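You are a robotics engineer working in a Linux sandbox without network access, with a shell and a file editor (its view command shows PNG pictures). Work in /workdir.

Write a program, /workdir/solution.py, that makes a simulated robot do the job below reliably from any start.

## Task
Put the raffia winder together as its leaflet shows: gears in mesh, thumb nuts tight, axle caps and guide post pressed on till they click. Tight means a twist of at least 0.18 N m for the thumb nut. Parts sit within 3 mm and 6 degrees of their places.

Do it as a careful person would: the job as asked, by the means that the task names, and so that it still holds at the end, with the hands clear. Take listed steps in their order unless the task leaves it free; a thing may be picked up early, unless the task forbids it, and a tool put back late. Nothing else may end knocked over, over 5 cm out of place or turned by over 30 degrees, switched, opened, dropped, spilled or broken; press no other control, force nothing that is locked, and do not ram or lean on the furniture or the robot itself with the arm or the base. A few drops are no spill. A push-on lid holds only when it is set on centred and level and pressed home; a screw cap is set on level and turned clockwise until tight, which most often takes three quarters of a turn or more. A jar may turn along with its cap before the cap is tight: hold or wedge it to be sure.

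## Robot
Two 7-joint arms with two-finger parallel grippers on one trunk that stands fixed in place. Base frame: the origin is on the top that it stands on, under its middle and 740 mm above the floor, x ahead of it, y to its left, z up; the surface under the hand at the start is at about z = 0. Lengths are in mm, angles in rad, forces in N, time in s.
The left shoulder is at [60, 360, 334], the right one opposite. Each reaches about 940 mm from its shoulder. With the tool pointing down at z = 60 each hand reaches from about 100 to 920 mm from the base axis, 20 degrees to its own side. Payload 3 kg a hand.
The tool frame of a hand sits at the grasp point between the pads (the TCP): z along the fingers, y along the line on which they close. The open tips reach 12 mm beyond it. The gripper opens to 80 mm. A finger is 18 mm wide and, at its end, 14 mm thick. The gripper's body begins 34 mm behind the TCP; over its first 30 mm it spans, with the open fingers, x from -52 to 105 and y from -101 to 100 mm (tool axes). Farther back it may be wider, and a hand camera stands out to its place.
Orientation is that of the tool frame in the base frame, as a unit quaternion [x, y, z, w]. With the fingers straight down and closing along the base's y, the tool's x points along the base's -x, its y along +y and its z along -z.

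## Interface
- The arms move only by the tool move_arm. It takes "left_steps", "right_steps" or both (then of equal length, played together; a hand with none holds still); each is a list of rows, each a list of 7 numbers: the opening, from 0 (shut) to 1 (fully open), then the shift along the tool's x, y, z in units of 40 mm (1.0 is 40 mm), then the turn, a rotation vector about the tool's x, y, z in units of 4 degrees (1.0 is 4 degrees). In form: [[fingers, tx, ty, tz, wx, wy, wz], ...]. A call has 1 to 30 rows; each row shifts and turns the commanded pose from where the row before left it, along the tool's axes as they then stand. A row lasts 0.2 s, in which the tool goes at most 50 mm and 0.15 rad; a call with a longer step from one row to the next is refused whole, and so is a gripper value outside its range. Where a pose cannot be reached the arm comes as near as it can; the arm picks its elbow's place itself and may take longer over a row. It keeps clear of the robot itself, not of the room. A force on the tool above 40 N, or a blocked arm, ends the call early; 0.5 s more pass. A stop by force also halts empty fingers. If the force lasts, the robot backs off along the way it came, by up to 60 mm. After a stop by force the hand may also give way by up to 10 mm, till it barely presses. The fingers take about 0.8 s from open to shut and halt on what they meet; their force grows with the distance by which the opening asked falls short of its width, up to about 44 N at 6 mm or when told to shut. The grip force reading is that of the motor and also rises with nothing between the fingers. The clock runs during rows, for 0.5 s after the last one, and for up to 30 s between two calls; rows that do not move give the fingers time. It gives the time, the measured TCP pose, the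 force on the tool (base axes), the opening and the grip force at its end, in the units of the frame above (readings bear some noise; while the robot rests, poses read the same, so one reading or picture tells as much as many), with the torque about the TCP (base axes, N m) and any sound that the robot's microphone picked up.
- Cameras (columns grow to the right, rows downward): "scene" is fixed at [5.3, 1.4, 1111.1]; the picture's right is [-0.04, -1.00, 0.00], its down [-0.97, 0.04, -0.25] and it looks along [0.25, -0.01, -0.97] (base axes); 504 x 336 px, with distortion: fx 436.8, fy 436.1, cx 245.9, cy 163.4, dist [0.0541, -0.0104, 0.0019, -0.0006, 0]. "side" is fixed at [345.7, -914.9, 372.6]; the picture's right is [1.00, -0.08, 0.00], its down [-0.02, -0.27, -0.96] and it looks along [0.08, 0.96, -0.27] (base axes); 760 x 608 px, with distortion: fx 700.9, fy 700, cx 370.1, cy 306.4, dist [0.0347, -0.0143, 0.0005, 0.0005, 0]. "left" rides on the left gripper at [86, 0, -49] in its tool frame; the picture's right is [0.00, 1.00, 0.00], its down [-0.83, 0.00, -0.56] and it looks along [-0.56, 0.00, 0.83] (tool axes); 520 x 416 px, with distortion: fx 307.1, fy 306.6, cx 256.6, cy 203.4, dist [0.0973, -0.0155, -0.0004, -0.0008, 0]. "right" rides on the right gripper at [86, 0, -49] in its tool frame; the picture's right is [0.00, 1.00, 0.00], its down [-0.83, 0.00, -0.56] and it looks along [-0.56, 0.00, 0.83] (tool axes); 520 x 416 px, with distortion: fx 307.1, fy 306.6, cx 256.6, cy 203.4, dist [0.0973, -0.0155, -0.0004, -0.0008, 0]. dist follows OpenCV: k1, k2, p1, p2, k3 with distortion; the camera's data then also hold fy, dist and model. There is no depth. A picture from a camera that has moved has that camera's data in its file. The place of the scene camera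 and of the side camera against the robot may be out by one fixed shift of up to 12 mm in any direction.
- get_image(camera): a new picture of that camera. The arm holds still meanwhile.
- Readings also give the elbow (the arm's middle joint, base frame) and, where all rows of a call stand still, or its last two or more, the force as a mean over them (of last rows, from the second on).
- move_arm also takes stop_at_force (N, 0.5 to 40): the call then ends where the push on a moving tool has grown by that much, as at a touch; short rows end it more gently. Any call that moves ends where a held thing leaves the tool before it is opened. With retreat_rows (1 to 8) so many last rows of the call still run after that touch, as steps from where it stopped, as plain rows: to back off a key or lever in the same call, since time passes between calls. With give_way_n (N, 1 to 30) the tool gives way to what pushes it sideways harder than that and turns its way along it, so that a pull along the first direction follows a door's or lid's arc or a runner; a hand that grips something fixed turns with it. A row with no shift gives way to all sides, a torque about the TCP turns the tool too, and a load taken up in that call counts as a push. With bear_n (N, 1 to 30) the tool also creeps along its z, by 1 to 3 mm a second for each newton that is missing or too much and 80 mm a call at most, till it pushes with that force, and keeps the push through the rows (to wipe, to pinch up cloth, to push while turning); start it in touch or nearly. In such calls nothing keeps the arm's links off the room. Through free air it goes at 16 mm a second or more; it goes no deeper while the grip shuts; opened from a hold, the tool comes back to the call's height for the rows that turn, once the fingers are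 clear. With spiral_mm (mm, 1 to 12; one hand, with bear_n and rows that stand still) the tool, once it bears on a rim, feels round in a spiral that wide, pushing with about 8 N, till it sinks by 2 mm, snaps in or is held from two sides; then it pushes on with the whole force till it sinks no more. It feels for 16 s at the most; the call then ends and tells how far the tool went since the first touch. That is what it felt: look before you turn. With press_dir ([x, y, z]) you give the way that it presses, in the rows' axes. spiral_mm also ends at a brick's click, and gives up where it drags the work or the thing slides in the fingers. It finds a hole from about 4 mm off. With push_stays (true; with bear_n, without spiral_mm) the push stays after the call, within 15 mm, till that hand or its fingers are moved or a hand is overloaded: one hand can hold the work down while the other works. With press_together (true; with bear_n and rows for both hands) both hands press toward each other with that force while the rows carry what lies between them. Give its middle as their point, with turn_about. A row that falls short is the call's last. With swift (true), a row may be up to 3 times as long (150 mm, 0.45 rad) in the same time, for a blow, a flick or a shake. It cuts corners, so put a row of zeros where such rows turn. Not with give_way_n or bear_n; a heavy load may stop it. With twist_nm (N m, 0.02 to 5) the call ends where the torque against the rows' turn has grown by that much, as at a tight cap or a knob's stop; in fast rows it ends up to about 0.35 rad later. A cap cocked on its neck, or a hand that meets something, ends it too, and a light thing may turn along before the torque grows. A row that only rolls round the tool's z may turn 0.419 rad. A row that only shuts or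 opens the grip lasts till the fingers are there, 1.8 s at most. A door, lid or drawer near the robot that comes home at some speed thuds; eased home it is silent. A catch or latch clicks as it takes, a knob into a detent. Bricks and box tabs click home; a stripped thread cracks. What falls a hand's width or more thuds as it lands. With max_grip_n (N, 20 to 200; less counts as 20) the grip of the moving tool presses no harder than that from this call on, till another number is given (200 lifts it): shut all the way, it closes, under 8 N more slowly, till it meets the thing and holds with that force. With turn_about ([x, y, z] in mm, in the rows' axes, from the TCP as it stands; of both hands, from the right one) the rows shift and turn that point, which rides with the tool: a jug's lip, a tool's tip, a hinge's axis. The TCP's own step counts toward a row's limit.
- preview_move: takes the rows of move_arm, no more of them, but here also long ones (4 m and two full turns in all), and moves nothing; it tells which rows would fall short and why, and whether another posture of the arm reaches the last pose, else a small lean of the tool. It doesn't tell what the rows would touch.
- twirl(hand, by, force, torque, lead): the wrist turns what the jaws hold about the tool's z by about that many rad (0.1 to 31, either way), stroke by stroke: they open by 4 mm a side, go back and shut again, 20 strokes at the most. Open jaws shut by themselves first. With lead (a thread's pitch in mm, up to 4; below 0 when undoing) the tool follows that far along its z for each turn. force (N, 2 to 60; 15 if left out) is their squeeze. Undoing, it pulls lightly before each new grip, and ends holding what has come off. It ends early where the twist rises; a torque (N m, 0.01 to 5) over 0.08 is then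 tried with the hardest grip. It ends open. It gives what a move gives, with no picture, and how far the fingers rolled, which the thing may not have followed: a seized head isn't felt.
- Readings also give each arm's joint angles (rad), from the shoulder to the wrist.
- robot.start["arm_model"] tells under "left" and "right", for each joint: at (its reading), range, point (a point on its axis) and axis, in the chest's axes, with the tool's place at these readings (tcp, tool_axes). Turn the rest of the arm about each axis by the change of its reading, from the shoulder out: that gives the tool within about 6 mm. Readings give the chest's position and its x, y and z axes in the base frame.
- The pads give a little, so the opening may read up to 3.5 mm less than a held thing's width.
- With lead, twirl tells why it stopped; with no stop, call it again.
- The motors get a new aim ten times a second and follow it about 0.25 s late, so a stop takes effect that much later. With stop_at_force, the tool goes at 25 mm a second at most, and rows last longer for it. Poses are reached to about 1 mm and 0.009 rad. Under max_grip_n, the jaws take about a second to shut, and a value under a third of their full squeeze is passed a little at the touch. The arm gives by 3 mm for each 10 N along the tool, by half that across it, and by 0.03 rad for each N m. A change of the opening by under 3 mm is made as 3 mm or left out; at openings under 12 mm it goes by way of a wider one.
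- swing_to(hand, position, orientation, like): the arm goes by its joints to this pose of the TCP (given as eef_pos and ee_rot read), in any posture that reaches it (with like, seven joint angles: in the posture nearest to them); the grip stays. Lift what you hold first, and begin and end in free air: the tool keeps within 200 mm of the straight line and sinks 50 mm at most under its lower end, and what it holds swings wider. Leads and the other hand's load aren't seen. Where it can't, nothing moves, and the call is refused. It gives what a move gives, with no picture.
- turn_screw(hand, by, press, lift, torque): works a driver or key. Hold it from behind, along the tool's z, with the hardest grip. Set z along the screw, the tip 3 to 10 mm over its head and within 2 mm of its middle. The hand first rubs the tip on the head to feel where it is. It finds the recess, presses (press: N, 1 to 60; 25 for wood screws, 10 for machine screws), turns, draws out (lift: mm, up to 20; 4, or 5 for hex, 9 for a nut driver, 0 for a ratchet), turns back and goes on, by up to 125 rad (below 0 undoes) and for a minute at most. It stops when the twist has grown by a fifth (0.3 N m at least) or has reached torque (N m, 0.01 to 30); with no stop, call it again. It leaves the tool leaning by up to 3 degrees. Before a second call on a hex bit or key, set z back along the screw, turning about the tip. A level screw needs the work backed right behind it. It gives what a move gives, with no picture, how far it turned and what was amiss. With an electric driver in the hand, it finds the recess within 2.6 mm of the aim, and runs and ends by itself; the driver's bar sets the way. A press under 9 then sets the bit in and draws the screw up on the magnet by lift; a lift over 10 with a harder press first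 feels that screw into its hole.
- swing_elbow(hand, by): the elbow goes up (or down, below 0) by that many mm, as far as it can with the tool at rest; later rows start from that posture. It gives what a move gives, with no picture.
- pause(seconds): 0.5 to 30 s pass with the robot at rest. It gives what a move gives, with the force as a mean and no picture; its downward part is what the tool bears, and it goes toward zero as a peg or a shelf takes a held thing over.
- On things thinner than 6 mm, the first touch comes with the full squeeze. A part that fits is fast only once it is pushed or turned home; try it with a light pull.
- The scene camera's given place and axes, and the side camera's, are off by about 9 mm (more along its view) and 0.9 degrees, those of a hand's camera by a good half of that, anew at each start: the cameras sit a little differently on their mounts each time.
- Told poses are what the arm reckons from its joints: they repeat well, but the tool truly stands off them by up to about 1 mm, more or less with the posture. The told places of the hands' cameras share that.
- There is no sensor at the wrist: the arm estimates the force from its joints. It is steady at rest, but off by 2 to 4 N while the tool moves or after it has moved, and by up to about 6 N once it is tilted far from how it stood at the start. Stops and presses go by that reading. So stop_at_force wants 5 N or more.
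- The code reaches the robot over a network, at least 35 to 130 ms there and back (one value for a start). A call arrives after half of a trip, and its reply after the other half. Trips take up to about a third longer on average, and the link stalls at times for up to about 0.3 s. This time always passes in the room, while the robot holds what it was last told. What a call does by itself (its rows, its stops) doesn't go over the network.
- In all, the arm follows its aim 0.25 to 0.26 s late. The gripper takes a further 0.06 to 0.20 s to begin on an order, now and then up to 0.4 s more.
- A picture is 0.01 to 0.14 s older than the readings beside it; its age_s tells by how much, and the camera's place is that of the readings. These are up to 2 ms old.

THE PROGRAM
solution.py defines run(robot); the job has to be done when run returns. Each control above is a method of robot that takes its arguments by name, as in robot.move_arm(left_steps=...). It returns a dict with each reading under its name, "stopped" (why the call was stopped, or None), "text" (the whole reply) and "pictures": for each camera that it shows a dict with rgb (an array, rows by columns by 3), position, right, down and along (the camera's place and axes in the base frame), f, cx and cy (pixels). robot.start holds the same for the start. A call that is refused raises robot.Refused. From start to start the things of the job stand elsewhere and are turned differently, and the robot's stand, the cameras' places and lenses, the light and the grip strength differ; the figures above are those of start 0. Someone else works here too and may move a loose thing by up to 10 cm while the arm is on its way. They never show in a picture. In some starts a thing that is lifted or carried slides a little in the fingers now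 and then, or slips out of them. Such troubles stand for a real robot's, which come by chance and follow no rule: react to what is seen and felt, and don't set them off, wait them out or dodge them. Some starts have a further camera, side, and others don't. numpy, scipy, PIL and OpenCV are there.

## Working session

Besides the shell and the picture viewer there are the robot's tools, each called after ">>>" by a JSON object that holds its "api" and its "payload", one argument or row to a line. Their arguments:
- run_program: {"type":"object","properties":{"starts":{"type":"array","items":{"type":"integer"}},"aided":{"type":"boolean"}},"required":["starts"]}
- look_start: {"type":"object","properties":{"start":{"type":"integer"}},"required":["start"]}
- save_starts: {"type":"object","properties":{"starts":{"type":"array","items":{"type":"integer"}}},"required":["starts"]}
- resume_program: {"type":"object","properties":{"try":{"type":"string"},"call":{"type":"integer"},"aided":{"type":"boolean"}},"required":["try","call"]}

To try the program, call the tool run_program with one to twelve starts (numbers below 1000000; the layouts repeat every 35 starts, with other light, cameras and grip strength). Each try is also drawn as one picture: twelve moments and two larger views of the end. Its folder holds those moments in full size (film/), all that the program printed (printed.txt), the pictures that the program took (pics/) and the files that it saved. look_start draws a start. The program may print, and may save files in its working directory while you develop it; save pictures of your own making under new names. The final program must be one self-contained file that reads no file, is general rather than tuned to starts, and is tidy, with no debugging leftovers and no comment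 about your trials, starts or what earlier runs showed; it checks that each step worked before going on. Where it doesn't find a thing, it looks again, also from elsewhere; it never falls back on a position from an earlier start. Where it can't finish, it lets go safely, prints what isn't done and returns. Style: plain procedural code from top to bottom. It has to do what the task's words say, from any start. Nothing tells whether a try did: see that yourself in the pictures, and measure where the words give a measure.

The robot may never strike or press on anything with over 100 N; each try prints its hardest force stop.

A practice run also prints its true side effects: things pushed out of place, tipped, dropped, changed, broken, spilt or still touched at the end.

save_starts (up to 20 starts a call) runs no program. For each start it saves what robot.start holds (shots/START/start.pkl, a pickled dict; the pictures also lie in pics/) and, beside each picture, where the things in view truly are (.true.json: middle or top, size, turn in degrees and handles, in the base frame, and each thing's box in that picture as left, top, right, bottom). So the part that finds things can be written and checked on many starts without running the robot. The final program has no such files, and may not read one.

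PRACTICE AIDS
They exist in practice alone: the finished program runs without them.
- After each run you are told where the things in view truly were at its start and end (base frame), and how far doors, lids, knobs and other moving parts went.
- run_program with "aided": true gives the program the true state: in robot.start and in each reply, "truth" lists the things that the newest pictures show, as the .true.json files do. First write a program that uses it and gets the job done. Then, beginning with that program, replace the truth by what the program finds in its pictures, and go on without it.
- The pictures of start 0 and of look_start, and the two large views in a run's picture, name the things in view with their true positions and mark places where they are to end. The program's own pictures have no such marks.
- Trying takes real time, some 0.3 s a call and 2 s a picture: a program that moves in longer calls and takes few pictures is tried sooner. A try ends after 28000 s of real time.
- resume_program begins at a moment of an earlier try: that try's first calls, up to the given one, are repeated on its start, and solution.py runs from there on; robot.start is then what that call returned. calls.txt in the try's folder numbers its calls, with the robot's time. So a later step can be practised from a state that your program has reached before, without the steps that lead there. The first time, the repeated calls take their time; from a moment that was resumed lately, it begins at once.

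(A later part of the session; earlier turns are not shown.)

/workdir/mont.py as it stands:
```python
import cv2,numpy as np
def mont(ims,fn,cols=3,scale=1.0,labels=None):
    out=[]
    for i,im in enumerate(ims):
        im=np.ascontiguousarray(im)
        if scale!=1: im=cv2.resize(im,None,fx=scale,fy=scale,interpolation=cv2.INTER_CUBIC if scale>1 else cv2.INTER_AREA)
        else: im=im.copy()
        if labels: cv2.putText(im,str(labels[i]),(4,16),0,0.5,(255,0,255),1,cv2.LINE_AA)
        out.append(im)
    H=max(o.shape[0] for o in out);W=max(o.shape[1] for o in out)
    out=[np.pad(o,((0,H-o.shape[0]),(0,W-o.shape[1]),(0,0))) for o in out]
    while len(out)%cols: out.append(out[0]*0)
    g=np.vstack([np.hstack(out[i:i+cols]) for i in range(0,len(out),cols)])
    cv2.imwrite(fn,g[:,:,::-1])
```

```bash
cd /workdir && ls runs; cat pr.sh; cat tv.py; sh pr.sh 022 200 | tail -80; sh pr.sh 023 200 | tail -70
```

```text
003_start3
004_start0
005_start0
006_start0
007_start0
008_start18
008_start28
008_start4
009_start0
010_start0
011_start0
012_start0
013_start0
014_start0
015_start0
016_start0
017_start0
018_start0
019_start0
020_start0
021_start0
022_start0
023_start0
cut -c1-${2:-230} runs/$1*/printed.txt | sed 's/the force on the tool changed by as much as was asked.*comma[a-z]*/FORCE/; s/move_ //; s/ |  | $//'
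import os,pickle,json,time,sys
exec(''.join(open('src/'+f).read() for f in sorted(os.listdir('src')) if f.endswith('.py')))
from mont import mont
np.set_printoptions(suppress=True,precision=2,linewidth=200)
def truth(s):
    return json.load(open(f'shots/{s%35}/pics/000_scene.true.json'))['things']
def truekit(s):
    g=[x for x in truth(s) if x['name']=='gear guard'][0];R=turn(z=g['yaw']+90)
    return np.array([*g['centre'][:2],0])-R@[115,0,0],R
def toolpose(r,h): return np.array(r[h+'_eef_pos'],float),Rotation.from_quat(r[h+'_ee_rot']).as_matrix()
def lview(l):
    h=l['hand']
    v=make_view(l['pic']) if h=='scene' else make_view(l['pic'],toolpose(l['r'],h),l['r'][h+'_grip_width'])
    v['rgb']=l['pic']['rgb'];v['name']=l['name'];v['hand']=h;return v
def draw(v,X,scale=1,col=(0,255,0),im=None):
    if im is None: im=cv2.resize(v['rgb'],None,fx=scale,fy=scale,interpolation=cv2.INTER_CUBIC)
    for u in project(v,X): cv2.circle(im,(int(round((u[0]+.5)*scale-.5)),int(round((u[1]+.5)*scale-.5))),int(scale>1.4),col,-1)
    return im
def drawthing(v,kind,pose,scale=1,im=None,col=(0,255,0)):
    return draw(v,placed(pose,edges_in(v,kind,pose)[0]),scale,col,im)
NAME={'brass bush':'bush','hand wheel':'wheel','card core':'core','top flange':'flange','small raffia spool':'spool','thumb nut':'nut','gear guard':'guard'}
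def trueparts(T):
    out=[]
    for x in T:
        k=NAME.get(x['name'],x['name'])
        if k in SHAPES: out.append(dict(kind=k,pose=upright([*x['centre'][:2],x['foot_top_z'][0]],x['yaw']+(11.25 if k=='middle gear' else 90 if k=='guard' else 0)),tilt=x['tilt']))
    return out
def loadlog(run): return pickle.load(open(f'runs/{run}/log.pkl','rb'))
def sview(l,final=None):
    """view as the program saw it, with state restored"""
    state.clear(); state.update(pickle.loads(l['state'])); state['reading']=l['r']
    if final: state['fix']=final['fix']
    h=l['hand']; v=make_view(l['pic'],opening=l['r'][h+'_grip_width']); v['tool']=compose(v['told'],inverse(state['mount'][h]))
    v=corrected(v,state['fix'][h]); v['rgb']=l['pic']['rgb']; v['name']=l['name']; v['hand']=h; return v
[514] lowered to 128.4 off [0.1 0.4]
[515] None 128.41776092774342
[516]   r [386.   63.3 143.6] F [-4.1 -7.8 23.1] Mz 0.17 w 16.8
[517] None 126.11632244383922
[518]   r [385.4  62.9 142.6] F [-0.7 -2.  -0.8] Mz 0.24 w 26.9 |  | heard: snap
[519]   r [384.8  62.7 177.8] F [ 0.6 -0.2 -0.7] Mz -0.02 w 26.9
[520] confirm True [ 0.5  0.4 -4.1] yaw 0.4 0.4 score 0 
[520] ===== 16 cap t 1036.5
[522]   r [ 656.3 -211.5   78. ] F [ 1.3 -0.5  0.4] Mz 0.2 w 29.8
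[524]   r [ 659.2 -208.6   16.9] F [ 0.4 -1.5 -0.1] Mz 0.27 w 29.8
[525]   r [ 659.1 -208.6   16.9] F [ 0.5 -1.6 -0.1] Mz 0.27 w 17.0
[526]   r [ 658.2 -210.    76.7] F [ 0.7 -0.2  0.2] Mz 0.05 w 17.0
[526] pick cap [ 658.1 -209.4   -0.3] r616 y76 t0 ro0 score 0.82 True w 17.0 
[528]   r [384.  -30.5 114. ] F [ 0.  -1.4  1.1] Mz 0.17 w 17.0
[529] grip 0.23 moved [-0. -0.  0.] [-0. -0. -0.] 
[529] over r462 y45 t0 ro-0 seat [384.8 -30.6  75.1] shift [ 0.  -0.1  0.1]
[530]   r [385.2 -29.1 104.4] F [-0.3 -1.5  1.2] Mz 0.19 w 17.0
[531]   r [385.2 -30.4 103.2] F [ 0.4 -1.   0.8] Mz 0.29 w 17.0
[532]   r [384.1 -29.1 104.5] F [ 0.6 -1.2 -0.1] Mz 0.16 w 17.0
[533]   r [385.  -30.3 104.3] F [ 0.1 -2.6 -0.7] Mz 0.06 w 17.0
[534]   r [385.1 -29.6  90.9] F [ 0.1 -1.1  0.4] Mz 0.21 w 17.0
[534] lowered to 73.7 off [0.3 0.2]
[535] None 73.65896646586884
[536]   r [385.2 -29.1  86.9] F [-6.2 -5.2 24.9] Mz 0.22 w 17.2 |  | heard: snap
[537] None 69.65920639041497
[538]   r [385.2 -29.1  86.9] F [ 1.5 -0.7 -0.8] Mz 0.25 w 26.0
[539]   r [384.4 -30.1 122.4] F [ 1.6 -0.3 -0.4] Mz -0.03 w 26.0
[540] confirm True [ 0.2  0.3 -4.8] yaw -0.3 -0.3 score 0 
[540] ===== 17 spool t 1066.9
[542]   r [ 291.1 -687.1  331.2] F [ 0.1 -1.5  0.7] Mz 0.13 w 26.0
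[544]   l [205.  446.5  98.6] F [-1.1  0.1 -1.1] Mz 0.0 w 63.2
[546]   l [183.4 431.8  45.6] F [0.1 0.8 1.1] Mz 0.01 w 63.2
[547]   l [183.3 431.8  45.5] F [0.1 0.7 1.2] Mz 0.01 w 49.1
[548]   l [206.4 446.5  98.2] F [-1.4 -0.6 -1. ] Mz -0.11 w 49.1
[548] pick spool [179.6 430.6   0.3] l142 y-1 t53 ro0 score 0.78 True w 49.1 err [ 0.6 -0.4  0.3] tilt 0
[550]   l [403.3 421.3  75.2] F [ 0.7 -2.  -0.8] Mz -0.24 w 49.1
[551] grip 0.72 moved [-0.   0.1  0. ] [ 0. -0.  0.] err [-0.3  0.   0.6] tilt 0
[552]   l [405.1 421.5  45.3] F [-0.9  0.4  0.8] Mz 0.1 w 49.1 | row 9 (left hand): FORCE | 
[553]   l [403.8 421.4  45.2] F [-0.7  0.7  0.4] Mz 0.07 w 59.2
[554]   l [403.9 421.5  90.4] F [-0.4 -0.1 -1.3] Mz -0.07 w 59.2
[554] set down [401.3 420.5   0. ]
[556]   l [401.4 420.9 102.1] F [-0.6 -1.  -0.8] Mz -0.06 w 63.1
[558]   l [399.8 420.   43.1] F [ 0.3 -0.6  1.7] Mz 0.15 w 63.1
[559]   l [399.7 420.   43.1] F [ 0.2 -0.4  1.9] Mz 0.14 w 50.2
[560]   l [399.  420.9 102.4] F [ 1.2  0.  -0.8] Mz 0.12 w 50.2
[560] pick spool [399.5 420.5   0.2] l347 y-25 t0 ro0 score 1 True w 50.2 err [-0.5  0.5  0.2] tilt 0
[562]   l [385.3 214.3 135.5] F [ 1.6 -1.8  2.6] Mz 0.05 w 50.2
[563] grip 0.38 moved [ 0.  0. -0.] [0. 0. 0.] err [ 0.3  1.5 -0.6] tilt 0
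[563] over l356 y-81 t-0 ro0 seat [384.5 214.   18.2] shift [-0.5  1.4  0.2]
[564]   l [384.7 214.  125.2] F [ 1.7 -0.9 -0.2] Mz 0.14 w 50.2
[565]   l [384.6 212.8 125. ] F [ 1.7 -0.2 -0.3] Mz 0.19 w 50.2
[566]   l [384.7 213.9 125. ] F [ 1.8 -1.3 -0.3] Mz 0.25 w 50.2
[567]   l [383.5 213.9 124.6] F [ 1.7 -1.3 -0.1] Mz 0.25 w 50.2
[568]   l [384.2 213.8  61.1] F [-0.3 -1.2  5.9] Mz 0.0 w 50.2
[568] lowered to 18.2 off [-0.2  0.3]
[569]   l [384.5 213.8  61.1] F [ 0.2 -1.3  1.2] Mz 0.0 w 59.2
[570]   l [383.4 213.7 106. ] F [ 1.2 -2.1  0.7] Mz -0.21 w 59.2
[571] confirm True [ 0.2  0.3 -0.8] yaw -105.0 -105.0 score 0 err [-0.2  1.2 -0.7] tilt 0
[571] ===== 18 post t 1122.4
[573]   l [485.3 254.8 147.3] F [-0.9 -3.2  1. ] Mz -0.07 w 35.0
[575]   l [485.6 255.7  89. ] F [ 0.6 -1.7  0.3] Mz 0.24 w 35.0
[576]   l [485.6 255.8  89. ] F [ 0.7 -1.6  0.7] Mz 0.25 w 21.8
[577]   l [485.3 255.5 148.2] F [ 0.9  0.  -1.2] Mz -0.04 w 21.8
[577] pick post [485.7 255.6  -0.1] l438 y14 t0 ro0 score 1 True w 21.8 
[579]   l [385.2 164.8 120.5] F [ 0.2 -0.1  0.5] Mz 0.13 w 21.8
[580] grip 0.4 moved [ 0.4  0.2 -3.4] [0.  0.3 0. ] 
[580] over l379 y-29 t0 ro0 seat [384.8 164.    5.3] shift [-0.1  1.5  0.3]
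[581]   l [384.4 164.  101.2] F [ 0.6 -0.4  1.4] Mz 0.14 w 21.8
[582]   l [384.3 164.  101.2] F [ 0.3 -0.4  1.5] Mz 0.12 w 21.8
[583]   l [385.2 163.5 100.2] F [-0.1 -0.4  2.3] Mz 0.08 w 21.8
[584]   l [385.  164.8 100.5] F [ 0.6 -2.2  0.5] Mz 0.03 w 21.8
[585]   l [385.  164.3  90.2] F [-1.9 -1.6 -0.5] Mz -0.04 w 21.8 | row 4 (left hand): FORCE | 
[585] lowered to 4.6 off [0.1 0.3]
[586] None 4.552200645788417
[587]   l [385.3 163.2  88.9] F [-0.9 -2.8 -0.9] Mz -0.03 w 21.8 | row 8 (left hand): FORCE | heard: snap
[588] None 3.252677128446507
[589]   l [385.1 164.3  88.6] F [-1.8 -0.1 -0.6] Mz -0.06 w 29.8
[590]   l [384.6 164.7 133.7] F [ 1.4 -0.1 -1.5] Mz 0.02 w 29.8
[591] confirm True [ 0.2 -0.1 -1.8] yaw -59.7 -59.7 score 0 
[591] end t 1148.8 cpu 22
[318] ===== 9 nut t 551.5
[320]   r [ 394.3 -234.5   76.7] F [-0.9 -0.9 -1.3] Mz 0.3 w 37.2
[322]   r [ 393.5 -236.1   17.1] F [-0.1 -1.1  0.9] Mz 0.19 w 37.2
[323]   r [ 393.5 -236.1   17.2] F [-0.1 -1.3  0.9] Mz 0.19 w 24.5
[324]   r [ 392.2 -236.6   75.9] F [-0.1 -0.3 -2.8] Mz -0.07 w 24.5
[324] pick nut [ 392.6 -236.3   -0.2] r357 y-6 t0 ro0 score 0.74 True w 24.5 err [-0.4 -0.3 -0.4] tilt 0
[326]   r [384.4 -92.7  94.3] F [-2.  -2.2 -1.8] Mz 0.11 w 24.5
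[327] grip 0.33 moved [-0.1 -0.  -0.2] [-0.  0. -0.] err [-0.2 -0.6 -0.2] tilt 0
[327] over r420 y21 t-0 ro-0 seat [384.5 -93.8  58.5] shift [-0.2 -0.3  0.5]
[328]   r [385.1 -92.4  84.6] F [ 0.9 -2.9 -1.3] Mz 0.22 w 24.5
[329]   r [385.3 -92.9  74.7] F [-0.5 -1.4 -0.5] Mz 0.24 w 24.5 | row 4 (right hand): FORCE | 
[329] lowered to 57.6 off [0.4 0.2]
[330]   r [385.3 -92.8  74.6] F [-0.5 -1.  -0.9] Mz 0.23 w 34.5
[331]   r [384.9 -93.3  69.2] F [-0.1 -1.6 -1.6] Mz 0.24 w 34.5
[332] start turned 0 sum 0 z [58.0, 72.0] dt 572.4 tool yaw 12.2 grip 0.0 [ 0.3  0.2  0.3  2.6 -0.3  0.3  0.7]
[333]   r [385.1 -93.4  69.2] F [ 2.2 -1.6 -2. ] Mz 0.11 w 25.3
[334] (34, 22.5, 0, 0) turned 181.0 sum 181.0 z [57.0, 71.0] dt 6.1 tool yaw 12.1 grip 20.7 [ 0.3  0.2  0.3  2.6 -0.3  0.3  0.7]
[335]   r [384.9 -93.4  68.8] F [ 3.6 -0.5 -1.6] Mz 0.07 w 25.3
[336] (34, 22.5, 1, 1) turned 192.0 sum 373.0 z [57.0, 71.0] dt 7.2 tool yaw 12.2 grip 21.4 [ 0.3  0.2  0.3  2.6 -0.3  0.3  0.7]
[337]   r [385.4 -93.4  69.1] F [ 2.5 -0.9 -0.8] Mz 0.0 w 24.8
[338] (34, 22.5, 2, 2) turned 190.0 sum 563.0 z [56.0, 70.0] dt 7.7 tool yaw 12.0 grip 21.5 [ 0.3  0.2  0.3  2.6 -0.3  0.3  0.7]
[339]   r [385.4 -93.3  69.2] F [ 1.1 -1.2 -1.5] Mz 0.18 w 24.8
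[340] (34, 22.5, 2, 0) turned 179.0 sum 742.0 z [56.0, 70.0] dt 7.4 tool yaw 12.4 grip 21.4 [ 0.3  0.2  0.3  2.6 -0.3  0.3  0.7]
[341]   r [384.7 -93.5  69.2] F [-0.2 -0.2 -0.8] Mz 0.14 w 25.2
[342] (34, 22.5, 0, 2) turned 185.0 sum 927.0 z [55.0, 69.0] dt 7.2 tool yaw 12.5 grip 20.6 [ 0.3  0.2  0.3  2.6 -0.3  0.3  0.7]
[343]   r [384.8 -93.4  68.8] F [ 1.2 -2.1 -0.9] Mz 0.15 w 25.0
[344] (34, 20, 1, 1) turned 192.0 sum 1119.0 z [55.0, 69.0] dt 7.5 tool yaw 12.3 grip 37.9 [ 0.3  0.2  0.3  2.6 -0.3  0.3  0.7]
[345]   r [385.  -93.4  68.7] F [ 4.1 -1.5  0. ] Mz 0.16 w 24.5
[346] (34, 0, 1, 1) turned 193.0 sum 1312.0 z [54.0, 68.0] dt 7.1 tool yaw 12.0 grip 44.0 [ 0.3  0.2  0.3  2.6 -0.3  0.3  0.7]
[347]   r [385.  -93.4  68.9] F [ 4.  -1.7 -1. ] Mz -0.01 w 25.0
[348] (31, 22.5, 1, 1) turned 186.0 sum 1498.0 z [54.0, 68.0] dt 7.5 tool yaw 12.0 grip 19.9 [ 0.3  0.2  0.3  2.6 -0.3  0.3  0.7]
[349]   r [385.1 -93.4  69.1] F [ 2.7 -1.1 -0.8] Mz 0.12 w 25.3
[350] (34, 22.5, 1, 1) turned 190.0 sum 1688.0 z [53.0, 67.0] dt 7.2 tool yaw 12.2 grip 21.4 [ 0.3  0.2  0.3  2.6 -0.3  0.3  0.7]
[351]   r [384.9 -93.4  68.8] F [ 2.  -2.1 -0.7] Mz 0.05 w 24.8
[352] (34, 22.5, 2, 2) turned 193.0 sum 1881.0 z [53.0, 67.0] dt 7.5 tool yaw 12.3 grip 17.7 [ 0.3  0.2  0.3  2.6 -0.3  0.3  0.7]
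[353]   r [384.8 -93.5  68.7] F [ 1.9 -1.3 -0.9] Mz 0.12 w 24.7
[354] (34, 22.5, 2, 2) turned 182.0 sum 2063.0 z [52.0, 66.0] dt 7.3 tool yaw 12.1 grip 21.5 [ 0.3  0.2  0.3  2.6 -0.3  0.3  0.7]
[355]   r [384.6 -93.5  68.7] F [-1.7 -1.8 -1.3] Mz 0.16 w 24.8
[356] (34, 22.5, 2, 2) turned 85.0 sum 2148.0 z [52.0, 66.0] dt 7.8 tool yaw 12.4 grip 17.4 [ 0.3  0.2  0.3  2.6 -0.3  0.3  0.7]
[357]   r [384.6 -94.1  68.6] F [ 2.4 -1.2  0.8] Mz -0.02 w 24.8
[358]   r [384.7 -93.9  68.6] F [-1.5 -0.9  0.8] Mz 0.23 w 24.7
[359]   r [384.6 -93.9  68.6] F [-1.5 -1.1  0.1] Mz 0.19 w 24.5
[360]   r [384.7 -93.7  68.6] F [-0.2 -1.2  0.7] Mz 0.26 w 24.5
[361]   r [384.8 -93.6  68.5] F [ 1.2 -2.5  0.6] Mz 0.44 w 24.5
[362]   r [384.7 -93.6  68.5] F [-0.8 -0.2 -0.8] Mz 0.31 w 24.5
[363]   r [384.6 -93.6  68.7] F [-1.  -1.2 -0.7] Mz 0.33 w 24.5
[364]   r [384.7 -93.7  68.8] F [ 0.2 -2.3 -0.4] Mz 0.53 w 24.8
[365]   r [384.8 -93.7  68.9] F [-0.2 -0.3  0.4] Mz 0.08 w 24.8
[366] slow turned 16.0 sum 2164.0 z [52.0, 66.0] dt 14.5 tool yaw 12.5 grip 43.7 [ 0.3  0.2  0.3  2.6 -0.2  0.3  0.6]
[367]   r [384.5 -94.4  70.4] F [-1.6 -5.5  2.5] Mz 0.04 w 24.5
[368]   r [385.1 -93.5  70.4] F [ 2.5 -4.   2.4] Mz 0.59 w 24.5
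[369]   r [385.2 -93.3  70.3] F [ 0.5 -3.9  1.4] Mz 0.57 w 24.8
[370]   r [385.1 -93.5  70.2] F [ 2.9 -0.1  1.8] Mz 0.48 w 24.8
[371]   r [384.8 -93.7  70. ] F [ 1.3 -2.9  2.3] Mz 0.13 w 24.7
[372]   r [384.6 -93.8  69.9] F [-0.9 -1.5  1.3] Mz 0.15 w 24.5
[373]   r [384.8 -93.8  69.7] F [ 0.  -2.8  3.9] Mz 0.39 w 24.5
[374]   r [384.6 -93.8  69.6] F [-0.7 -0.5  3.5] Mz 0.34 w 24.8
[375]   r [384.7 -93.7  69.4] F [ 0.9 -1.8  2.4] Mz 0.19 w 24.8
[376] slow turned 2.0 sum 2166.0 z [52.0, 66.0] dt 14.2 tool yaw 12.7 grip 44.0 [ 0.4  0.2  0.3  2.6 -0.2  0.3  0.6]
[377]   r [384.8 -94.1  68.7] F [ 1.8 -2.2 -0.7] Mz 0.12 w 24.8
[378]   r [384.9 -94.   68.7] F [ 0.  -1.1  1.2] Mz -0.05 w 24.8 | row 2 (right hand): the torque grew by the amount asked; the commanded pose is now t | 
[379] 0.2 turned 0.0 sum 2166.0 z [52.0, 66.0] dt 4.8 tool yaw 47.9 grip 44.0 [ 0.2  0.2  0.4  2.6 -0.3  0.3  0.1]
[380]   r [385.1 -93.7  68.6] F [ 3.4 -0.8 -0.5] Mz 0.05 w 24.5
[381]   r [385.1 -93.8  68.6] F [ 0.2 -1.2 -1.2] Mz -0.19 w 24.5 | row 2 (right hand): the torque grew by the amount asked; the commanded pose is now t | 
[382] 0.3 turned 1.0 sum 2167.0 z [52.0, 66.0] dt 4.6 tool yaw 84.2 grip 44.3 [ 0.1  0.3  0.5  2.6 -0.4  0.3 -0.5]
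[383]   r [385.2 -93.7  68.3] F [ 2.  -0.9 -0.7] Mz -0.08 w 24.5
[384]   r [385.  -93.3  68.3] F [ 0.5 -1.2 -0.4] Mz -0.26 w 24.5 | row 3 (right hand): the torque grew by the amount asked; the commanded pose is now t | 
[385] 0.4 turned 0.0 sum 2167.0 z [52.0, 66.0] dt 4.7 tool yaw 116.7 grip 43.4 [-0.   0.3  0.6  2.6 -0.5  0.3 -1. ]
[385] end t 702.7 cpu 3
```

```bash
cd /workdir && export OMP_NUM_THREADS=1 OPENBLAS_NUM_THREADS=1 && (python sim.py q 1 3 4 5 & python sim.py q 6 9 11 15; wait) 2>&1 | cut -c1-400
```

```text
6 38s bush 5.0 r550 y121 -> r467 y6 H 130 | pillar via[pillar l191 y-8 t35 > l489 y-4 t35 d534] | nut via[nut l650 y-7 > l465 y51 d187]
1 56s small gear via[core l511 y-11 > l420 y40 d148] via[small gear r154 y-1 t45 > r391 y3 t45 d249] | middle gear via[middle gear r203 y-7 t25 > r324 y-3 t25 d228] | guard via[guard r424 y64 ro-4 > r386 y12 ro-4 d307] | wheel via[wheel r212 y24 t25 > r331 y-4 t25 d122]
9 19s small gear via[small gear r170 y-6 t35 > r271 y7 t35 d102]
11 19s large gear via[large gear r164 y6 t35 > r258 y-1 t35 d95]
3 46s bush via[small gear l644 y26 > l502 y41 d149] via[bush r171 y-9 t35 > r298 y2 t35 d234] | middle gear via[middle gear r227 y-5 t25 > r426 y10 t25 d199] | pillar via[core l519 y-11 > l447 y12 d151] via[pillar r168 y-2 t35 > r280 y-7 t35 d290] | guard 4.6 r440 y79 ro-4 -> r326 y85 ro-4 H 170
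15 44s small gear via[small gear r184 y-1 t35 > r367 y4 t35 d255] | pillar via[pillar r213 y7 t25 > r333 y0 t25 d120] | nut via[nut r259 y7 t12 > r369 y-6 t12 d114] | wheel via[wheel r145 y2 t45 > r334 y3 t45 d268]
4 19s large gear via[large gear r180 y-3 t35 > r283 y1 t35 d153]
5 28s nut via[nut l553 y-134 t-15 > l464 y24 t-15 d183] | nut via[nut r216 y-5 t25 > r458 y1 t25 d242]
```

>>> {"api": "run_program", "payload": {
  "starts": [1,2,3,4,5,6,7,8,9,10,11,12],
  "aided": true
}}

```text
start 1: the program ran to its end; ended at 1019 s after 492 calls; force stops 2, the hardest at 40 N; side effects: none; picture: runs/024_start1/film.png
truly, at the start (base frame, mm): brass bush middle [261.0, -119.0, 5.0], turned -112.0 degrees; brass bush middle [261.0, 213.0, 5.0], turned -61.0 degrees; brass bush middle [450.0, -330.0, 5.0], turned 127.0 degrees; large gear middle [475.0, -460.0, 20.0], turned -127.0 degrees; small gear middle [134.0, -229.0, 20.0], turned 159.0 degrees; middle gear middle [220.0, -238.0, 9.0], turned 74.0 degrees; pillar middle [527.0, 101.0, 14.0], turned 176.0 degrees; pillar middle [465.0, 129.0, 14.0], turned -36.0 degrees; gear guard middle [450.0, -135.0, 15.0], turned -90.0 degrees; hand wheel middle [268.0, -392.0, 20.0], turned 138.0 degrees; reel middle [489.0, 217.0, 27.0], turned -169.0 degrees; card core middle [156.0, -142.0, 24.0], turned 25.0 degrees; top flange middle [224.0, 74.0, 9.0], turned 28.0 degrees; small raffia spool middle [328.0, 287.0, 25.0], turned 4.0 degrees; thumb nut middle [204.0, -79.0, 7.0], turned -71.0 degrees; thumb nut middle [460.0, -566.0, 7.0], turned -39.0 degrees
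truly, at the end (base frame, mm): brass bush middle [335.0, -176.0, 23.0], turned -7.0 degrees; brass bush middle [335.0, -230.0, 23.0], turned 161.0 degrees; brass bush middle [335.0, -137.0, 23.0], turned 146.0 degrees; large gear middle [335.0, -230.0, 48.0], turned -91.0 degrees; small gear middle [335.0, -137.0, 48.0], turned 81.0 degrees; middle gear middle [335.0, -176.0, 37.0], turned -19.0 degrees; pillar middle [335.0, -293.0, 32.0], turned 131.0 degrees; pillar middle [335.0, -83.0, 32.0], turned -81.0 degrees; gear guard middle [335.0, -189.0, 49.0], turned -90.0 degrees; hand wheel middle [335.0, -230.0, 74.0], turned -91.0 degrees; reel middle [335.0, -137.0, 80.0], turned 168.0 degrees; card core middle [335.0, -137.0, 83.0], turned 85.0 degrees; top flange middle [335.0, -137.0, 115.0], turned 13.0 degrees; small raffia spool middle [336.0, 14.0, 43.0], turned -41.0 degrees; thumb nut middle [335.0, -293.0, 59.0], turned 13.0 degrees; thumb nut middle [335.0, -83.0, 59.0], turned 81.0 degrees
y-9 t0 ro0 score 0.86 True w 17.0 
[420] grip 0.14 moved [0. 0. 0.] [ 0. -0. -0.] 
[420] over r354 y6 t-1 ro0 seat [ 334.  -137.2  130.3] shift [-0.5 -0.8  0.3]
[423] lowered True 129.8 off [0.9 0. ]
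[424]   move_ r [ 335.2 -137.1  144.1] F [0.5 0.4 1.1] Mz -0.21 w 17.0 | row 5 (right hand): the force on the tool changed by as much as was asked; the comma | 
[426]   move_ r [ 335.5 -136.9  142.1] F [ 2.8 -1.1 -0.1] Mz -0.25 w 17.0 | row 8 (right hand): the force on the tool changed by as much as was asked; the comma | heard: snap
[430] on pin [0.6 0.2 0. ] yaw 74.9 match 0.67 
[430] confirm True seat yaw 74.9
[430] ===== 16 cap t 922.0
[436] pick cap [ 168.1 -490.    -0. ] r171 y5 t35 ro0 score 0.83 True w 17.3 
[439] grip 0.78 moved [-0.1  0.2 -0.1] [0. 0. 0.] 
[440]   move_ r [ 381.4 -440.2   21.4] F [ 0.9  3.2 -1.5] Mz -0.02 w 17.3 | row 8 (right hand): the force on the tool changed by as much as was asked; the comma | 
[442] set down [ 379.9 -439.6   -0. ]
[448] pick cap [ 380.2 -439.3   -0.3] r330 y-16 t0 ro0 score 1 True w 16.8 
[451] grip 0.58 moved [-0.1  0.1 -0.1] [ 0.  0. -0.] 
[451] over r305 y64 t-0 ro-0 seat [ 334.9 -230.    75.2] shift [ 0.3 -0.6  0.2]
[453] lowered True 72.9 off [ 0.  -0.4]
[454]   move_ r [ 335.2 -229.8   87.6] F [-1.3  0.5  0.3] Mz -0.06 w 16.8 | row 6 (right hand): the force on the tool changed by as much as was asked; the comma | heard: snap
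[458] on pin [-0.1  0.2 -1.3] yaw 150.2 match 0.89 
[458] confirm True seat yaw 150.2
[458] ===== 17 spool t 965.8
[464] pick spool [328.4 284.9   0.4] r700 y22 t0 ro0 score 0.71 True w 51.4 err [ 0.4 -2.1  0.4] tilt 0
[467] grip 0.42 moved [-0.  0.  0.] [ 0.  0. -0.] err [-0.  -1.3 -0.2] tilt 0
[467] over r464 y-8 t-0 ro-0 seat [334.6  12.4  18.2] shift [ 0.1 -1.2  0.2]
[470] lowered True 18.4 off [0.8 0.7]
[473] on pin [-0.4 -0.3  1.2] yaw -45.2 match 0.65 err [-1.8 -1.9  1.3] tilt 0
[473] confirm True seat yaw -45.2
[473] ===== 18 post t 991.8
[479] pick post [435.2  54.7   0.4] r559 y-18 t0 ro0 score 1 True w 20.4 
[482] grip 0.38 moved [0. 0. 0.] [-0. -0.  0.] 
[482] over r425 y-5 t0 ro0 seat [334.5 -37.2   4.3] shift [-0.  -0.9  0.3]
[485] lowered True 2.8 off [-0.1 -0.5]
[486]   move_ r [335.5 -36.9  90. ] F [-0.8 -0.3  0.8] Mz -0.14 w 20.4 | row 6 (right hand): the force on the tool changed by as much as was asked; the comma | heard: snap
[490] on pin [-0.4 -0.9  1.5] yaw 15.1 match 0.71 
[490] confirm True seat yaw 15.1
The winder is put together.
[492] end t 1018.5 cpu 102

start 2: the program ran to its end; ended at 551 s after 294 calls; force stops 0; side effects: none; picture: runs/024_start2/film.png
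truly, at the start (base frame, mm): brass bush middle [160.0, 258.0, 5.0], turned 166.0 degrees; brass bush middle [460.0, 21.0, 5.0], turned -16.0 degrees; brass bush middle [202.0, 6.0, 5.0], turned -143.0 degrees; large gear middle [636.0, -344.0, 20.0], turned 164.0 degrees; small gear middle [327.0, -280.0, 20.0], turned -123.0 degrees; middle gear middle [249.0, -60.0, 9.0], turned -161.0 degrees; pillar middle [444.0, -25.0, 14.0], turned 160.0 degrees; pillar middle [253.0, 209.0, 14.0], turned 24.0 degrees; gear guard middle [500.0, -35.0, 15.0], turned -90.0 degrees; hand wheel middle [434.0, -276.0, 20.0], turned -153.0 degrees; reel middle [408.0, 218.0, 27.0], turned -60.0 degrees; card core middle [97.0, -26.0, 24.0], turned 65.0 degrees; top flange middle [263.0, 99.0, 9.0], turned 51.0 degrees; small raffia spool middle [454.0, 311.0, 25.0], turned 174.0 degrees; thumb nut middle [295.0, -151.0, 7.0], turned 153.0 degrees; thumb nut middle [299.0, -451.0, 7.0], turned 14.0 degrees
truly, at the end (base frame, mm): brass bush middle [385.0, -130.0, 23.0], turned 97.0 degrees; brass bush middle [385.0, -76.0, 23.0], turned 98.0 degrees; brass bush middle [385.0, -37.0, 23.0], turned -158.0 degrees; large gear middle [385.0, -130.0, 48.0], turned -179.0 degrees; small gear middle [385.0, -37.0, 48.0], turned -96.0 degrees; middle gear middle [385.0, -76.0, 37.0], turned -178.0 degrees; pillar middle [385.0, -193.0, 32.0], turned 54.0 degrees; pillar middle [385.0, 17.0, 32.0], turned 26.0 degrees; gear guard middle [491.0, -35.0, 15.0], turned -90.0 degrees; hand wheel middle [434.0, -276.0, 20.0], turned -153.0 degrees; reel middle [408.0, 218.0, 27.0], turned -60.0 degrees; card core middle [97.0, -26.0, 24.0], turned 65.0 degrees; top flange middle [263.0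, 99.0, 9.0], turned 51.0 degrees; small raffia spool middle [454.0, 311.0, 25.0], turned 174.0 degrees; thumb nut middle [295.0, -151.0, 7.0], turned 153.0 degrees; thumb nut middle [299.0, -451.0, 7.0], turned 14.0 degrees
.2
[194] confirm True seat yaw 83.7
[194] ===== 6 pillar t 371.3
[197]   swing r [251.4 209.9  89.4] F [ 0.3 -1.   2.3] Mz 0.05 w 28.8 |  | right hand out of reach, approached as far as the arm can: row 1
[201] pick pillar [253.4 209.8  -0.1] r601 y-12 t0 ro0 score 0.71 True w 16.8 err [ 0.4  0.8 -0.1] tilt 0
[204] grip 0.71 moved [-0.   0.3 -0.1] [ 0.  0. -0.] err [0.3 1.1 0.2] tilt 1
[204] over r499 y11 t0 ro0 seat [385.   17.2  18.3] shift [ 0.  -0.   0.3]
[206]   move_ r [386.2  17.7  82.1] F [0.1 0.1 1.5] Mz -0.06 w 16.6 | row 5 (right hand): the force on the tool changed by as much as was asked; the comma | 
[207]   move_ r [385.8  18.3  48.3] F [0.7 0.3 1.4] Mz 0.17 w 16.6 | row 2 (right hand): it sank and bears again, or is held from two sides; the commande | the right tool went since the first touch: [-0.6, 0.4, -34.1]
[207] lowered True 18.0 off [0.4 0.9]
[210] on pin [-0.1  0.2 -0.2] yaw 0.3 match 0.68 err [-0.1  0.4  0. ] tilt 0
[210] confirm True seat yaw 0.3
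[210] ===== 7 pillar t 400.6
[216] pick pillar [443.6 -24.8   0.2] r512 y139 t0 ro0 score 0.8 True w 16.1 err [-0.4  0.2  0.1] tilt 0
[219] grip 0.61 moved [-0.   0.2 -0.1] [0. 0. 0.] err [ 0.2 -0.  -0.3] tilt 0
[219] over r363 y48 t1 ro-0 seat [ 384.9 -192.9   18.2] shift [-0.1 -0.1  0.2]
[222]   move_ r [ 384.3 -197.4   81.2] F [-1.1 -1.1  1.8] Mz 0.25 w 16.1 | row 4 (right hand): the force on the tool changed by as much as was asked; the comma | 
[223]   move_ r [ 384.1 -197.3   47.2] F [ 0.4 -0.6  2.2] Mz 0.06 w 16.1 | row 2 (right hand): it sank and bears again, or is held from two sides; the commande | the right tool went since the first touch: [-0.3, 0.1, -34.0]
[223] lowered True 18.1 off [ 0.3 -0.2]
[226] on pin [0.2 0.  0.1] yaw -105.2 match 0.78 err [0.1 0.1 0.2] tilt 0
[226] confirm True seat yaw -105.2
[226] ===== 8 guard t 432.2
[232]   move_ r [491.8 -77.3  83.9] F [-0.8 -1.8  3.1] Mz 0.16 w 0.0 | row 4 (right hand): the held thing left the tool; the commanded pose is now the meas | 
Looking for it again: the guard slipped from the fingers.
[232] search ['guard'] []
[274]   swing l [131.3 155.3 214.5] F [-1.2 -1.7  0.8] Mz -0.06 w 28.3 |  | left hand out of reach, approached as far as the arm can: row 1
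[284]   swing l [289.5 687.8 328.8] F [ 1.  -0.1 -1.1] Mz 0.13 w 28.3 |  | left hand out of reach, approached as far as the arm can: row 1
Stopped: no guard is to be seen. Not fitted: guard, nut, nut, wheel, reel, core, flange, cap, cap, spool, post
[294] end t 550.8 cpu 85

start 3: the program ran to its end; ended at 946 s after 386 calls; force stops 1, the hardest at 40 N; side effects: none; picture: runs/024_start3/film.png
truly, at the start (base frame, mm): brass bush middle [214.0, -291.0, 5.0], turned 56.0 degrees; brass bush middle [227.0, -22.0, 5.0], turned -132.0 degrees; brass bush middle [233.0, -201.0, 5.0], turned 157.0 degrees; large gear middle [354.0, -610.0, 20.0], turned 156.0 degrees; small gear middle [273.0, -248.0, 20.0], turned -4.0 degrees; middle gear middle [282.0, -399.0, 9.0], turned -148.0 degrees; pillar middle [174.0, -239.0, 14.0], turned 157.0 degrees; pillar middle [445.0, -220.0, 14.0], turned -72.0 degrees; gear guard middle [500.0, -235.0, 15.0], turned -90.0 degrees; hand wheel middle [606.0, -570.0, 20.0], turned -180.0 degrees; reel middle [344.0, 64.0, 27.0], turned -70.0 degrees; card core middle [156.0, -150.0, 24.0], turned 156.0 degrees; top flange middle [450.0, 90.0, 9.0], turned 62.0 degrees; small raffia spool middle [148.0, -53.0, 25.0], turned 139.0 degrees; thumb nut middle [446.0, -320.0, 7.0], turned 73.0 degrees; thumb nut middle [420.0, -489.0, 7.0], turned 133.0 degrees
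truly, at the end (base frame, mm): brass bush middle [385.0, -330.0, 23.0], turned 26.0 degrees; brass bush middle [385.0, -237.0, 23.0], turned 175.0 degrees; brass bush middle [385.0, -276.0, 23.0], turned 52.0 degrees; large gear middle [385.0, -330.0, 48.0], turned -89.0 degrees; small gear middle [385.0, -237.0, 48.0], turned 89.0 degrees; middle gear middle [385.0, -276.0, 37.0], turned 158.0 degrees; pillar middle [385.0, -393.0, 32.0], turned 52.0 degrees; pillar middle [385.0, -183.0, 32.0], turned -7.0 degrees; gear guard middle [385.0, -288.0, 49.0], turned -90.0 degrees; hand wheel middle [606.0, -570.0, 20.0], turned -180.0 degrees; reel middle [344.0, 64.0, 27.0], turned -70.0 degrees; card core middle [260.0, -40.0, 24.0], turned -156.0 degrees; top flange middle [450.0, 90.0, 9.0], turned 62.0 degrees; small raffia spool middle [148.0, -53.0, 25.0], turned 139.0 degrees; thumb nut middle [386.0, -183.0, 59.0], turned 44.0 degrees; thumb nut middle [385.0, -393.0, 59.0], turned 161.0 degrees
shift [0. 0. 0.]
[261]   move_ r [ 384.2 -330.3   58.6] F [-0.3 -1.4  2.6] Mz 0.05 w 43.3 | row 5 (right hand): the force on the tool changed by as much as was asked; the comma | 
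[261] lowered True 46.3 off [-0.3 -0.5]
[264] on pin [-0.4 -0.5  1.4] yaw 0.2 match 0.93 err [-0.1 -0.5  0.9] tilt 0 yawerr 0.2
[264] confirm True seat yaw 0.0
[264] ===== 9 nut t 504.5
[266] ELBOW right [-1.4  0.2  0.9  2.7 -0.7  0.3  0.7] [145.0, -474.9, 627.9]
[270] ELBOW right [-1.4  0.2  0.9  2.7 -0.7  0.3  0.7] [144.9, -473.9, 628.3]
[270] pick nut [ 419.9 -489.5   -0.4] r382 y-10 t0 ro0 score 0.73 True w 24.4 err [-0.1 -0.5 -0.6] tilt 0
[273] grip 0.49 moved [-0.  -0.1 -0. ] [-0. -0. -0.] err [ 0.3  0.2 -0.2] tilt 0
[273] over r327 y6 t0 ro0 seat [ 385.6 -393.    58.2] shift [0.1 0.1 0.2]
[275]   move_ r [ 386.  -392.8   74.9] F [0.5 0.8 3.4] Mz 0.0 w 24.4 | row 4 (right hand): the force on the tool changed by as much as was asked; the comma | 
[275] lowered True 57.3 off [-0.2  0.1]
[287]   move_ r [ 385.3 -392.7   68.7] F [-0.9  0.3  2.3] Mz 0.03 w 24.4 | row 8 (right hand): the torque grew by the amount asked; the commanded pose is now t | 
[290]   move_ r [ 385.1 -393.    68.6] F [-0.3  0.3  0.5] Mz -0.03 w 24.4 | row 9 (right hand): the torque grew by the amount asked; the commanded pose is now t | 
[294] on pin [-0.2  0.1 -0.8] yaw -18.5 match 0.58 err [ 0.3  0.1 -0.8] tilt 0
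[294] confirm True seat yaw -18.5
[294] ===== 10 nut t 622.4
[297]   swing r [ 442.  -319.2   75.6] F [-1.  -0.5  1.3] Mz 0.0 w 37.7 |  | right hand out of reach, approached as far as the arm can: row 1
[301] pick nut [ 446.6 -319.3   -0.4] r385 y-6 t0 ro0 score 0.78 True w 24.4 err [ 0.6  0.7 -0.6] tilt 0
[303]   move_ r [ 442.1 -320.7  128.1] F [-1.3  0.4  0. ] Mz -0.08 w 0.0 | row 3 (right hand): the held thing left the tool; the commanded pose is now the meas | 
Looking for it again: the nut slipped from the fingers.
[303] search ['nut'] []
[312] pick nut [ 461.2 -376.1   -0.2] r402 y152 t0 ro0 score 0.74 True w 24.4 err [ 0.2 -0.1 -0.4] tilt 180
[315] grip -0.08 moved [0. 0. 0.] [ 0. -0. -0.] err [-0.3 -0.4 -0.2] tilt 180
[315] over r371 y62 t-0 ro-0 seat [ 385.2 -182.7   58. ] shift [0.1 0.3 0. ]
[317] lowered True 56.2 off [-0.4  0.3]
Stopped: a thumb nut does not get tight. Not fitted: nut, wheel, reel, core, flange, cap, cap, spool, post
[380] grip -0.01 moved [-0.  0. -0.] [ 0.  0. -0.] err [-105.7   82.8  -21.7] tilt 180
[383] set down [ 279.8 -100.2   -0. ]
[386] end t 945.5 cpu 105

start 4: the program ran to its end; ended at 324 s after 178 calls; force stops 0; side effects: none; picture: runs/024_start4/film.png
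truly, at the start (base frame, mm): brass bush middle [369.0, 218.0, 5.0], turned -5.0 degrees; brass bush middle [456.0, -49.0, 5.0], turned -37.0 degrees; brass bush middle [144.0, -4.0, 5.0], turned -153.0 degrees; large gear middle [208.0, -262.0, 20.0], turned 115.0 degrees; small gear middle [273.0, -371.0, 20.0], turned -153.0 degrees; middle gear middle [132.0, -115.0, 9.0], turned 7.0 degrees; pillar middle [202.0, 36.0, 14.0], turned 149.0 degrees; pillar middle [448.0, -159.0, 14.0], turned 74.0 degrees; gear guard middle [500.0, -35.0, 15.0], turned -90.0 degrees; hand wheel middle [602.0, -347.0, 20.0], turned -68.0 degrees; reel middle [287.0, 367.0, 27.0], turned 14.0 degrees; card core middle [258.0, -37.0, 24.0], turned 151.0 degrees; top flange middle [394.0, 319.0, 9.0], turned -95.0 degrees; small raffia spool middle [445.0, 218.0, 25.0], turned -154.0 degrees; thumb nut middle [481.0, -343.0, 7.0], turned 82.0 degrees; thumb nut middle [455.0, -279.0, 7.0], turned -85.0 degrees
truly, at the end (base frame, mm): brass bush middle [385.0, -76.0, 23.0], turned 70.0 degrees; brass bush middle [385.0, -130.0, 23.0], turned 84.0 degrees; brass bush middle [385.0, -37.0, 23.0], turned -47.0 degrees; large gear middle [208.0, -262.0, 20.0], turned 115.0 degrees; small gear middle [385.0, -37.0, 48.0], turned -90.0 degrees; middle gear middle [132.0, -115.0, 9.0], turned 7.0 degrees; pillar middle [202.0, 36.0, 14.0], turned 149.0 degrees; pillar middle [448.0, -159.0, 14.0], turned 74.0 degrees; gear guard middle [500.0, -35.0, 15.0], turned -90.0 degrees; hand wheel middle [602.0, -347.0, 20.0], turned -68.0 degrees; reel middle [287.0, 367.0, 27.0], turned 14.0 degrees; card core middle [258.0, -37.0, 24.0], turned 151.0 degrees; top flange middle [394.0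, 319.0, 9.0], turned -95.0 degrees; small raffia spool middle [445.0, 218.0, 25.0], turned -154.0 degrees; thumb nut middle [481.0, -343.0, 7.0], turned 82.0 degrees; thumb nut middle [455.0, -279.0, 7.0], turned -85.0 degrees
 0.6  0.  -0.3] tilt 0
[64] grip 0.59 moved [-0.1 -0.1 -0.2] [-0.  0. -0.] err [1.3 0.5 0.1] tilt 1
[64] over l513 y5 t-0 ro0 seat [386.1 -37.1  18. ] shift [ 1.4 -0.  -0. ]
[66] lowered True 95.7 off [-0.2  0.4]
[69] on pin [0.2 0.2 0.7] yaw 105.0 match 0.66 err [1.3 0.1 0.3] tilt 0
[69] confirm True seat yaw 105.0
[69] ===== 1 bush t 130.3
[75] pick bush [370.2 218.4  -0.1] l341 y-110 t12 ro0 score 0.83 True w 18.0 err [ 1.2  0.4 -0.5] tilt 0
[78] grip 0.56 moved [-0.1 -0.2 -0.1] [-0.  0. -0.] err [ 1.3  0.9 -0.5] tilt 0
[78] over l546 y-7 t12 ro-0 seat [386.3 -75.8  18. ] shift [ 1.7  0.3 -0. ]
[80] lowered True 18.2 off [-0.2  0. ]
[83] on pin [ 0.3 -0.1 -0.1] yaw 75.2 match 0.69 err [ 1.7  0.1 -0.4] tilt 0
[83] confirm True seat yaw 75.2
[83] ===== 2 bush t 156.6
[89] pick bush [457.6 -48.6  -0.2] l572 y-134 t0 ro0 score 0.82 True w 17.8 err [ 1.6  0.4 -0.5] tilt 0
[92] grip 0.64 moved [-0.2 -0.1 -0.2] [-0.  0. -0.] err [ 1.6  0.3 -0.3] tilt 0
[92] over l585 y-4 t-0 ro0 seat [ 386.4 -130.    18.1] shift [1.9 0.1 0.1]
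[96] lowered True 39.5 off [-0.4 -0.1]
[99] on pin [ 0.2 -0.1  0.2] yaw 119.8 match 0.71 err [ 1.7 -0.1 -0.1] tilt 0
[99] confirm True seat yaw 119.8
[99] ===== 3 small gear t 185.8
[103]   swing l [285.9 687.2 329.6] F [-1.6  0.1 -1.9] Mz 0.07 w 26.6 |  | left hand out of reach, approached as far as the arm can: row 1
[109] pick small gear [ 272.8 -370.9    0. ] r214 y3 t25 ro0 score 0.85 True w 18.7 err [-0.2  0.1 -0.1] tilt 0 yawerr 0.3
[112] grip 0.37 moved [0.  0.1 0.1] [-0.5 -0.   1.1] err [ 1.   1.4 -0.5] tilt 0 yawerr 4.3
[112] over r462 y17 t25 ro0 seat [385.  -37.   28.1] shift [0.4 0.2 0.1]
[115] lowered True 80.8 off [-0.1  0.3]
[118] on pin [-0.2 -0.5  2.6] yaw -90.2 match 0.34 err [-0.2 -0.5  2.6] tilt 0 yawerr -0.2
[121] on pin [-0.1 -0.4  3.9] yaw -90.3 match 0.39 err [-0.  -0.3  3.9] tilt 0 yawerr -0.3
[124] on pin [-0.1  0.3  6.2] yaw -90.2 match 0.39 err [-0.1  0.3  6.1] tilt 0 yawerr -0.2
[124] confirm False seat yaw -89.9
[124] search ['small gear'] []
[162]   swing l [132.9 155.1 214.2] F [-1.   1.  -0.5] Mz -0.24 w 26.6 |  | left hand out of reach, approached as far as the arm can: row 1
Stopped: no small gear is to be seen. Not fitted: small gear, middle gear, large gear, pillar, pillar, guard, nut, nut, wheel, reel, core, flange, cap, cap, spool, post
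[178]   swing l [289.  687.3 330.7] F [-0.5 -1.  -2.6] Mz -0.02 w 26.6 |  | left hand out of reach, approached as far as the arm can: row 1
[178] end t 324.0 cpu 60

start 5: the program ran to its end; ended at 434 s after 225 calls; force stops 0; side effects: none; picture: runs/024_start5/film.png
truly, at the start (base frame, mm): brass bush middle [251.0, 100.0, 5.0], turned 133.0 degrees; brass bush middle [236.0, -19.0, 5.0], turned -168.0 degrees; brass bush middle [252.0, 33.0, 5.0], turned 66.0 degrees; large gear middle [336.0, -316.0, 20.0], turned 20.0 degrees; small gear middle [288.0, -99.0, 20.0], turned -148.0 degrees; middle gear middle [526.0, -461.0, 9.0], turned 135.0 degrees; pillar middle [211.0, 69.0, 14.0], turned 87.0 degrees; pillar middle [306.0, 64.0, 14.0], turned 85.0 degrees; gear guard middle [500.0, -35.0, 15.0], turned -90.0 degrees; hand wheel middle [536.0, -329.0, 20.0], turned -3.0 degrees; reel middle [148.0, -37.0, 27.0], turned 48.0 degrees; card core middle [288.0, 282.0, 24.0], turned 68.0 degrees; top flange middle [304.0, 357.0, 9.0], turned -18.0 degrees; small raffia spool middle [531.0, 280.0, 25.0], turned 46.0 degrees; thumb nut middle [442.0, -39.0, 7.0], turned 146.0 degrees; thumb nut middle [150.0, -165.0, 7.0], turned -128.0 degrees
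truly, at the end (base frame, mm): brass bush middle [261.0, 0.0, 5.0], turned 128.0 degrees; brass bush middle [385.0, -37.0, 23.0], turned -117.0 degrees; brass bush middle [385.0, -76.0, 23.0], turned 97.0 degrees; large gear middle [336.0, -316.0, 20.0], turned 20.0 degrees; small gear middle [288.0, -99.0, 20.0], turned -148.0 degrees; middle gear middle [526.0, -461.0, 9.0], turned 135.0 degrees; pillar middle [211.0, 69.0, 14.0], turned 87.0 degrees; pillar middle [306.0, 64.0, 14.0], turned 85.0 degrees; gear guard middle [500.0, -35.0, 15.0], turned -90.0 degrees; hand wheel middle [536.0, -329.0, 20.0], turned -3.0 degrees; reel middle [148.0, -37.0, 27.0], turned 48.0 degrees; card core middle [288.0, 282.0, 24.0], turned 68.0 degrees; top flange middle [304.0, 357.0, 9.0], turned -18.0 degrees; small raffia spool middle [531.0, 280.0, 25.0], turned 46.0 degrees; thumb nut middle [442.0, -39.0, 7.0], turned 146.0 degrees; thumb nut middle [150.0, -165.0, 7.0], turned -128.0 degrees
[-0.1  0.1  0.9] Mz 0.09 w 16.8 | row 5 (left hand): the force on the tool changed by as much as was asked; the comman | 
[203]   move_ l [385.5 -75.2  44. ] F [0.7 1.  2.5] Mz 0.08 w 16.8 | row 2 (left hand): it sank and bears again, or is held from two sides; the commanded | the left tool went since the first touch: [0.5, 2.5, -16.5]
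[204]   move_ l [385.7 -75.3  43.8] F [0.3 0.7 2.4] Mz -0.01 w 16.8 | row 3 (left hand): the force on the tool changed by as much as was asked; the comman | 
[205]   move_ l [385.4 -74.8  43.5] F [1.6 1.4 1.5] Mz 0.04 w 16.8 | row 2 (left hand): it sank and bears again, or is held from two sides; the commanded | the left tool went since the first touch: [-0.3, 0.6, -0.3]
[206]   move_ l [385.7 -75.4  43.4] F [0.5 0.3 1.9] Mz -0.06 w 16.8 | row 3 (left hand): the force on the tool changed by as much as was asked; the comman | 
[207] lowered False 58.9 off [1.2 1.7]
[210] grip 0.43 moved [-0.1 -0.1 -0.2] [-0.  0. -0.] err [-0.9  1.9 -0.4] tilt 0
[210] over l544 y-7 t12 ro0 seat [383.5 -76.4  18.7] shift [-1.4 -0.3  0.7]
[212]   move_ l [385.1 -76.4  59.2] F [1.3 2.2 3.2] Mz -0.23 w 16.8 | row 5 (left hand): the force on the tool changed by as much as was asked; the comman | 
[213]   move_ l [385.5 -74.8  43.3] F [0.9 1.6 2.4] Mz 0.02 w 16.8 | row 2 (left hand): it sank and bears again, or is held from two sides; the commanded | the left tool went since the first touch: [0.1, 1.5, -15.7]
[214]   move_ l [385.9 -75.2  43.2] F [-0.4  2.3  1.2] Mz -0.04 w 16.8 | row 3 (left hand): the force on the tool changed by as much as was asked; the comman | 
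[215]   move_ l [386.  -75.1  43. ] F [0.1 1.4 0.4] Mz -0.08 w 16.8 | row 2 (left hand): it sank and bears again, or is held from two sides; the commanded | the left tool went since the first touch: [0.2, 0.1, -0.1]
[216]   move_ l [386.  -75.2  42.9] F [0.5 1.4 0.9] Mz -0.08 w 16.8 | row 3 (left hand): the force on the tool changed by as much as was asked; the comman | 
[217] lowered False 59.0 off [0.9 1.8]
[220] grip 0.19 moved [ 0. -0.  0.] [ 0. -0.  0.] err [-1.  -0.2  1.6] tilt 0
[221]   move_ l [261.5  -0.2  17.5] F [-0.2  1.8  2. ] Mz -0.01 w 16.4 | row 9 (left hand): the force on the tool changed by as much as was asked; the comman | 
[223] set down [260.2   0.1   0. ]
Stopped: the bush does not get to its seat. Not fitted: bush, bush, small gear, middle gear, large gear, pillar, pillar, guard, nut, nut, wheel, reel, core, flange, cap, cap, spool, post
[225] end t 434.1 cpu 52

start 6: the program ran to its end; ended at 401 s after 212 calls; force stops 2, the hardest at 45 N; side effects: none; picture: runs/024_start6/film.png
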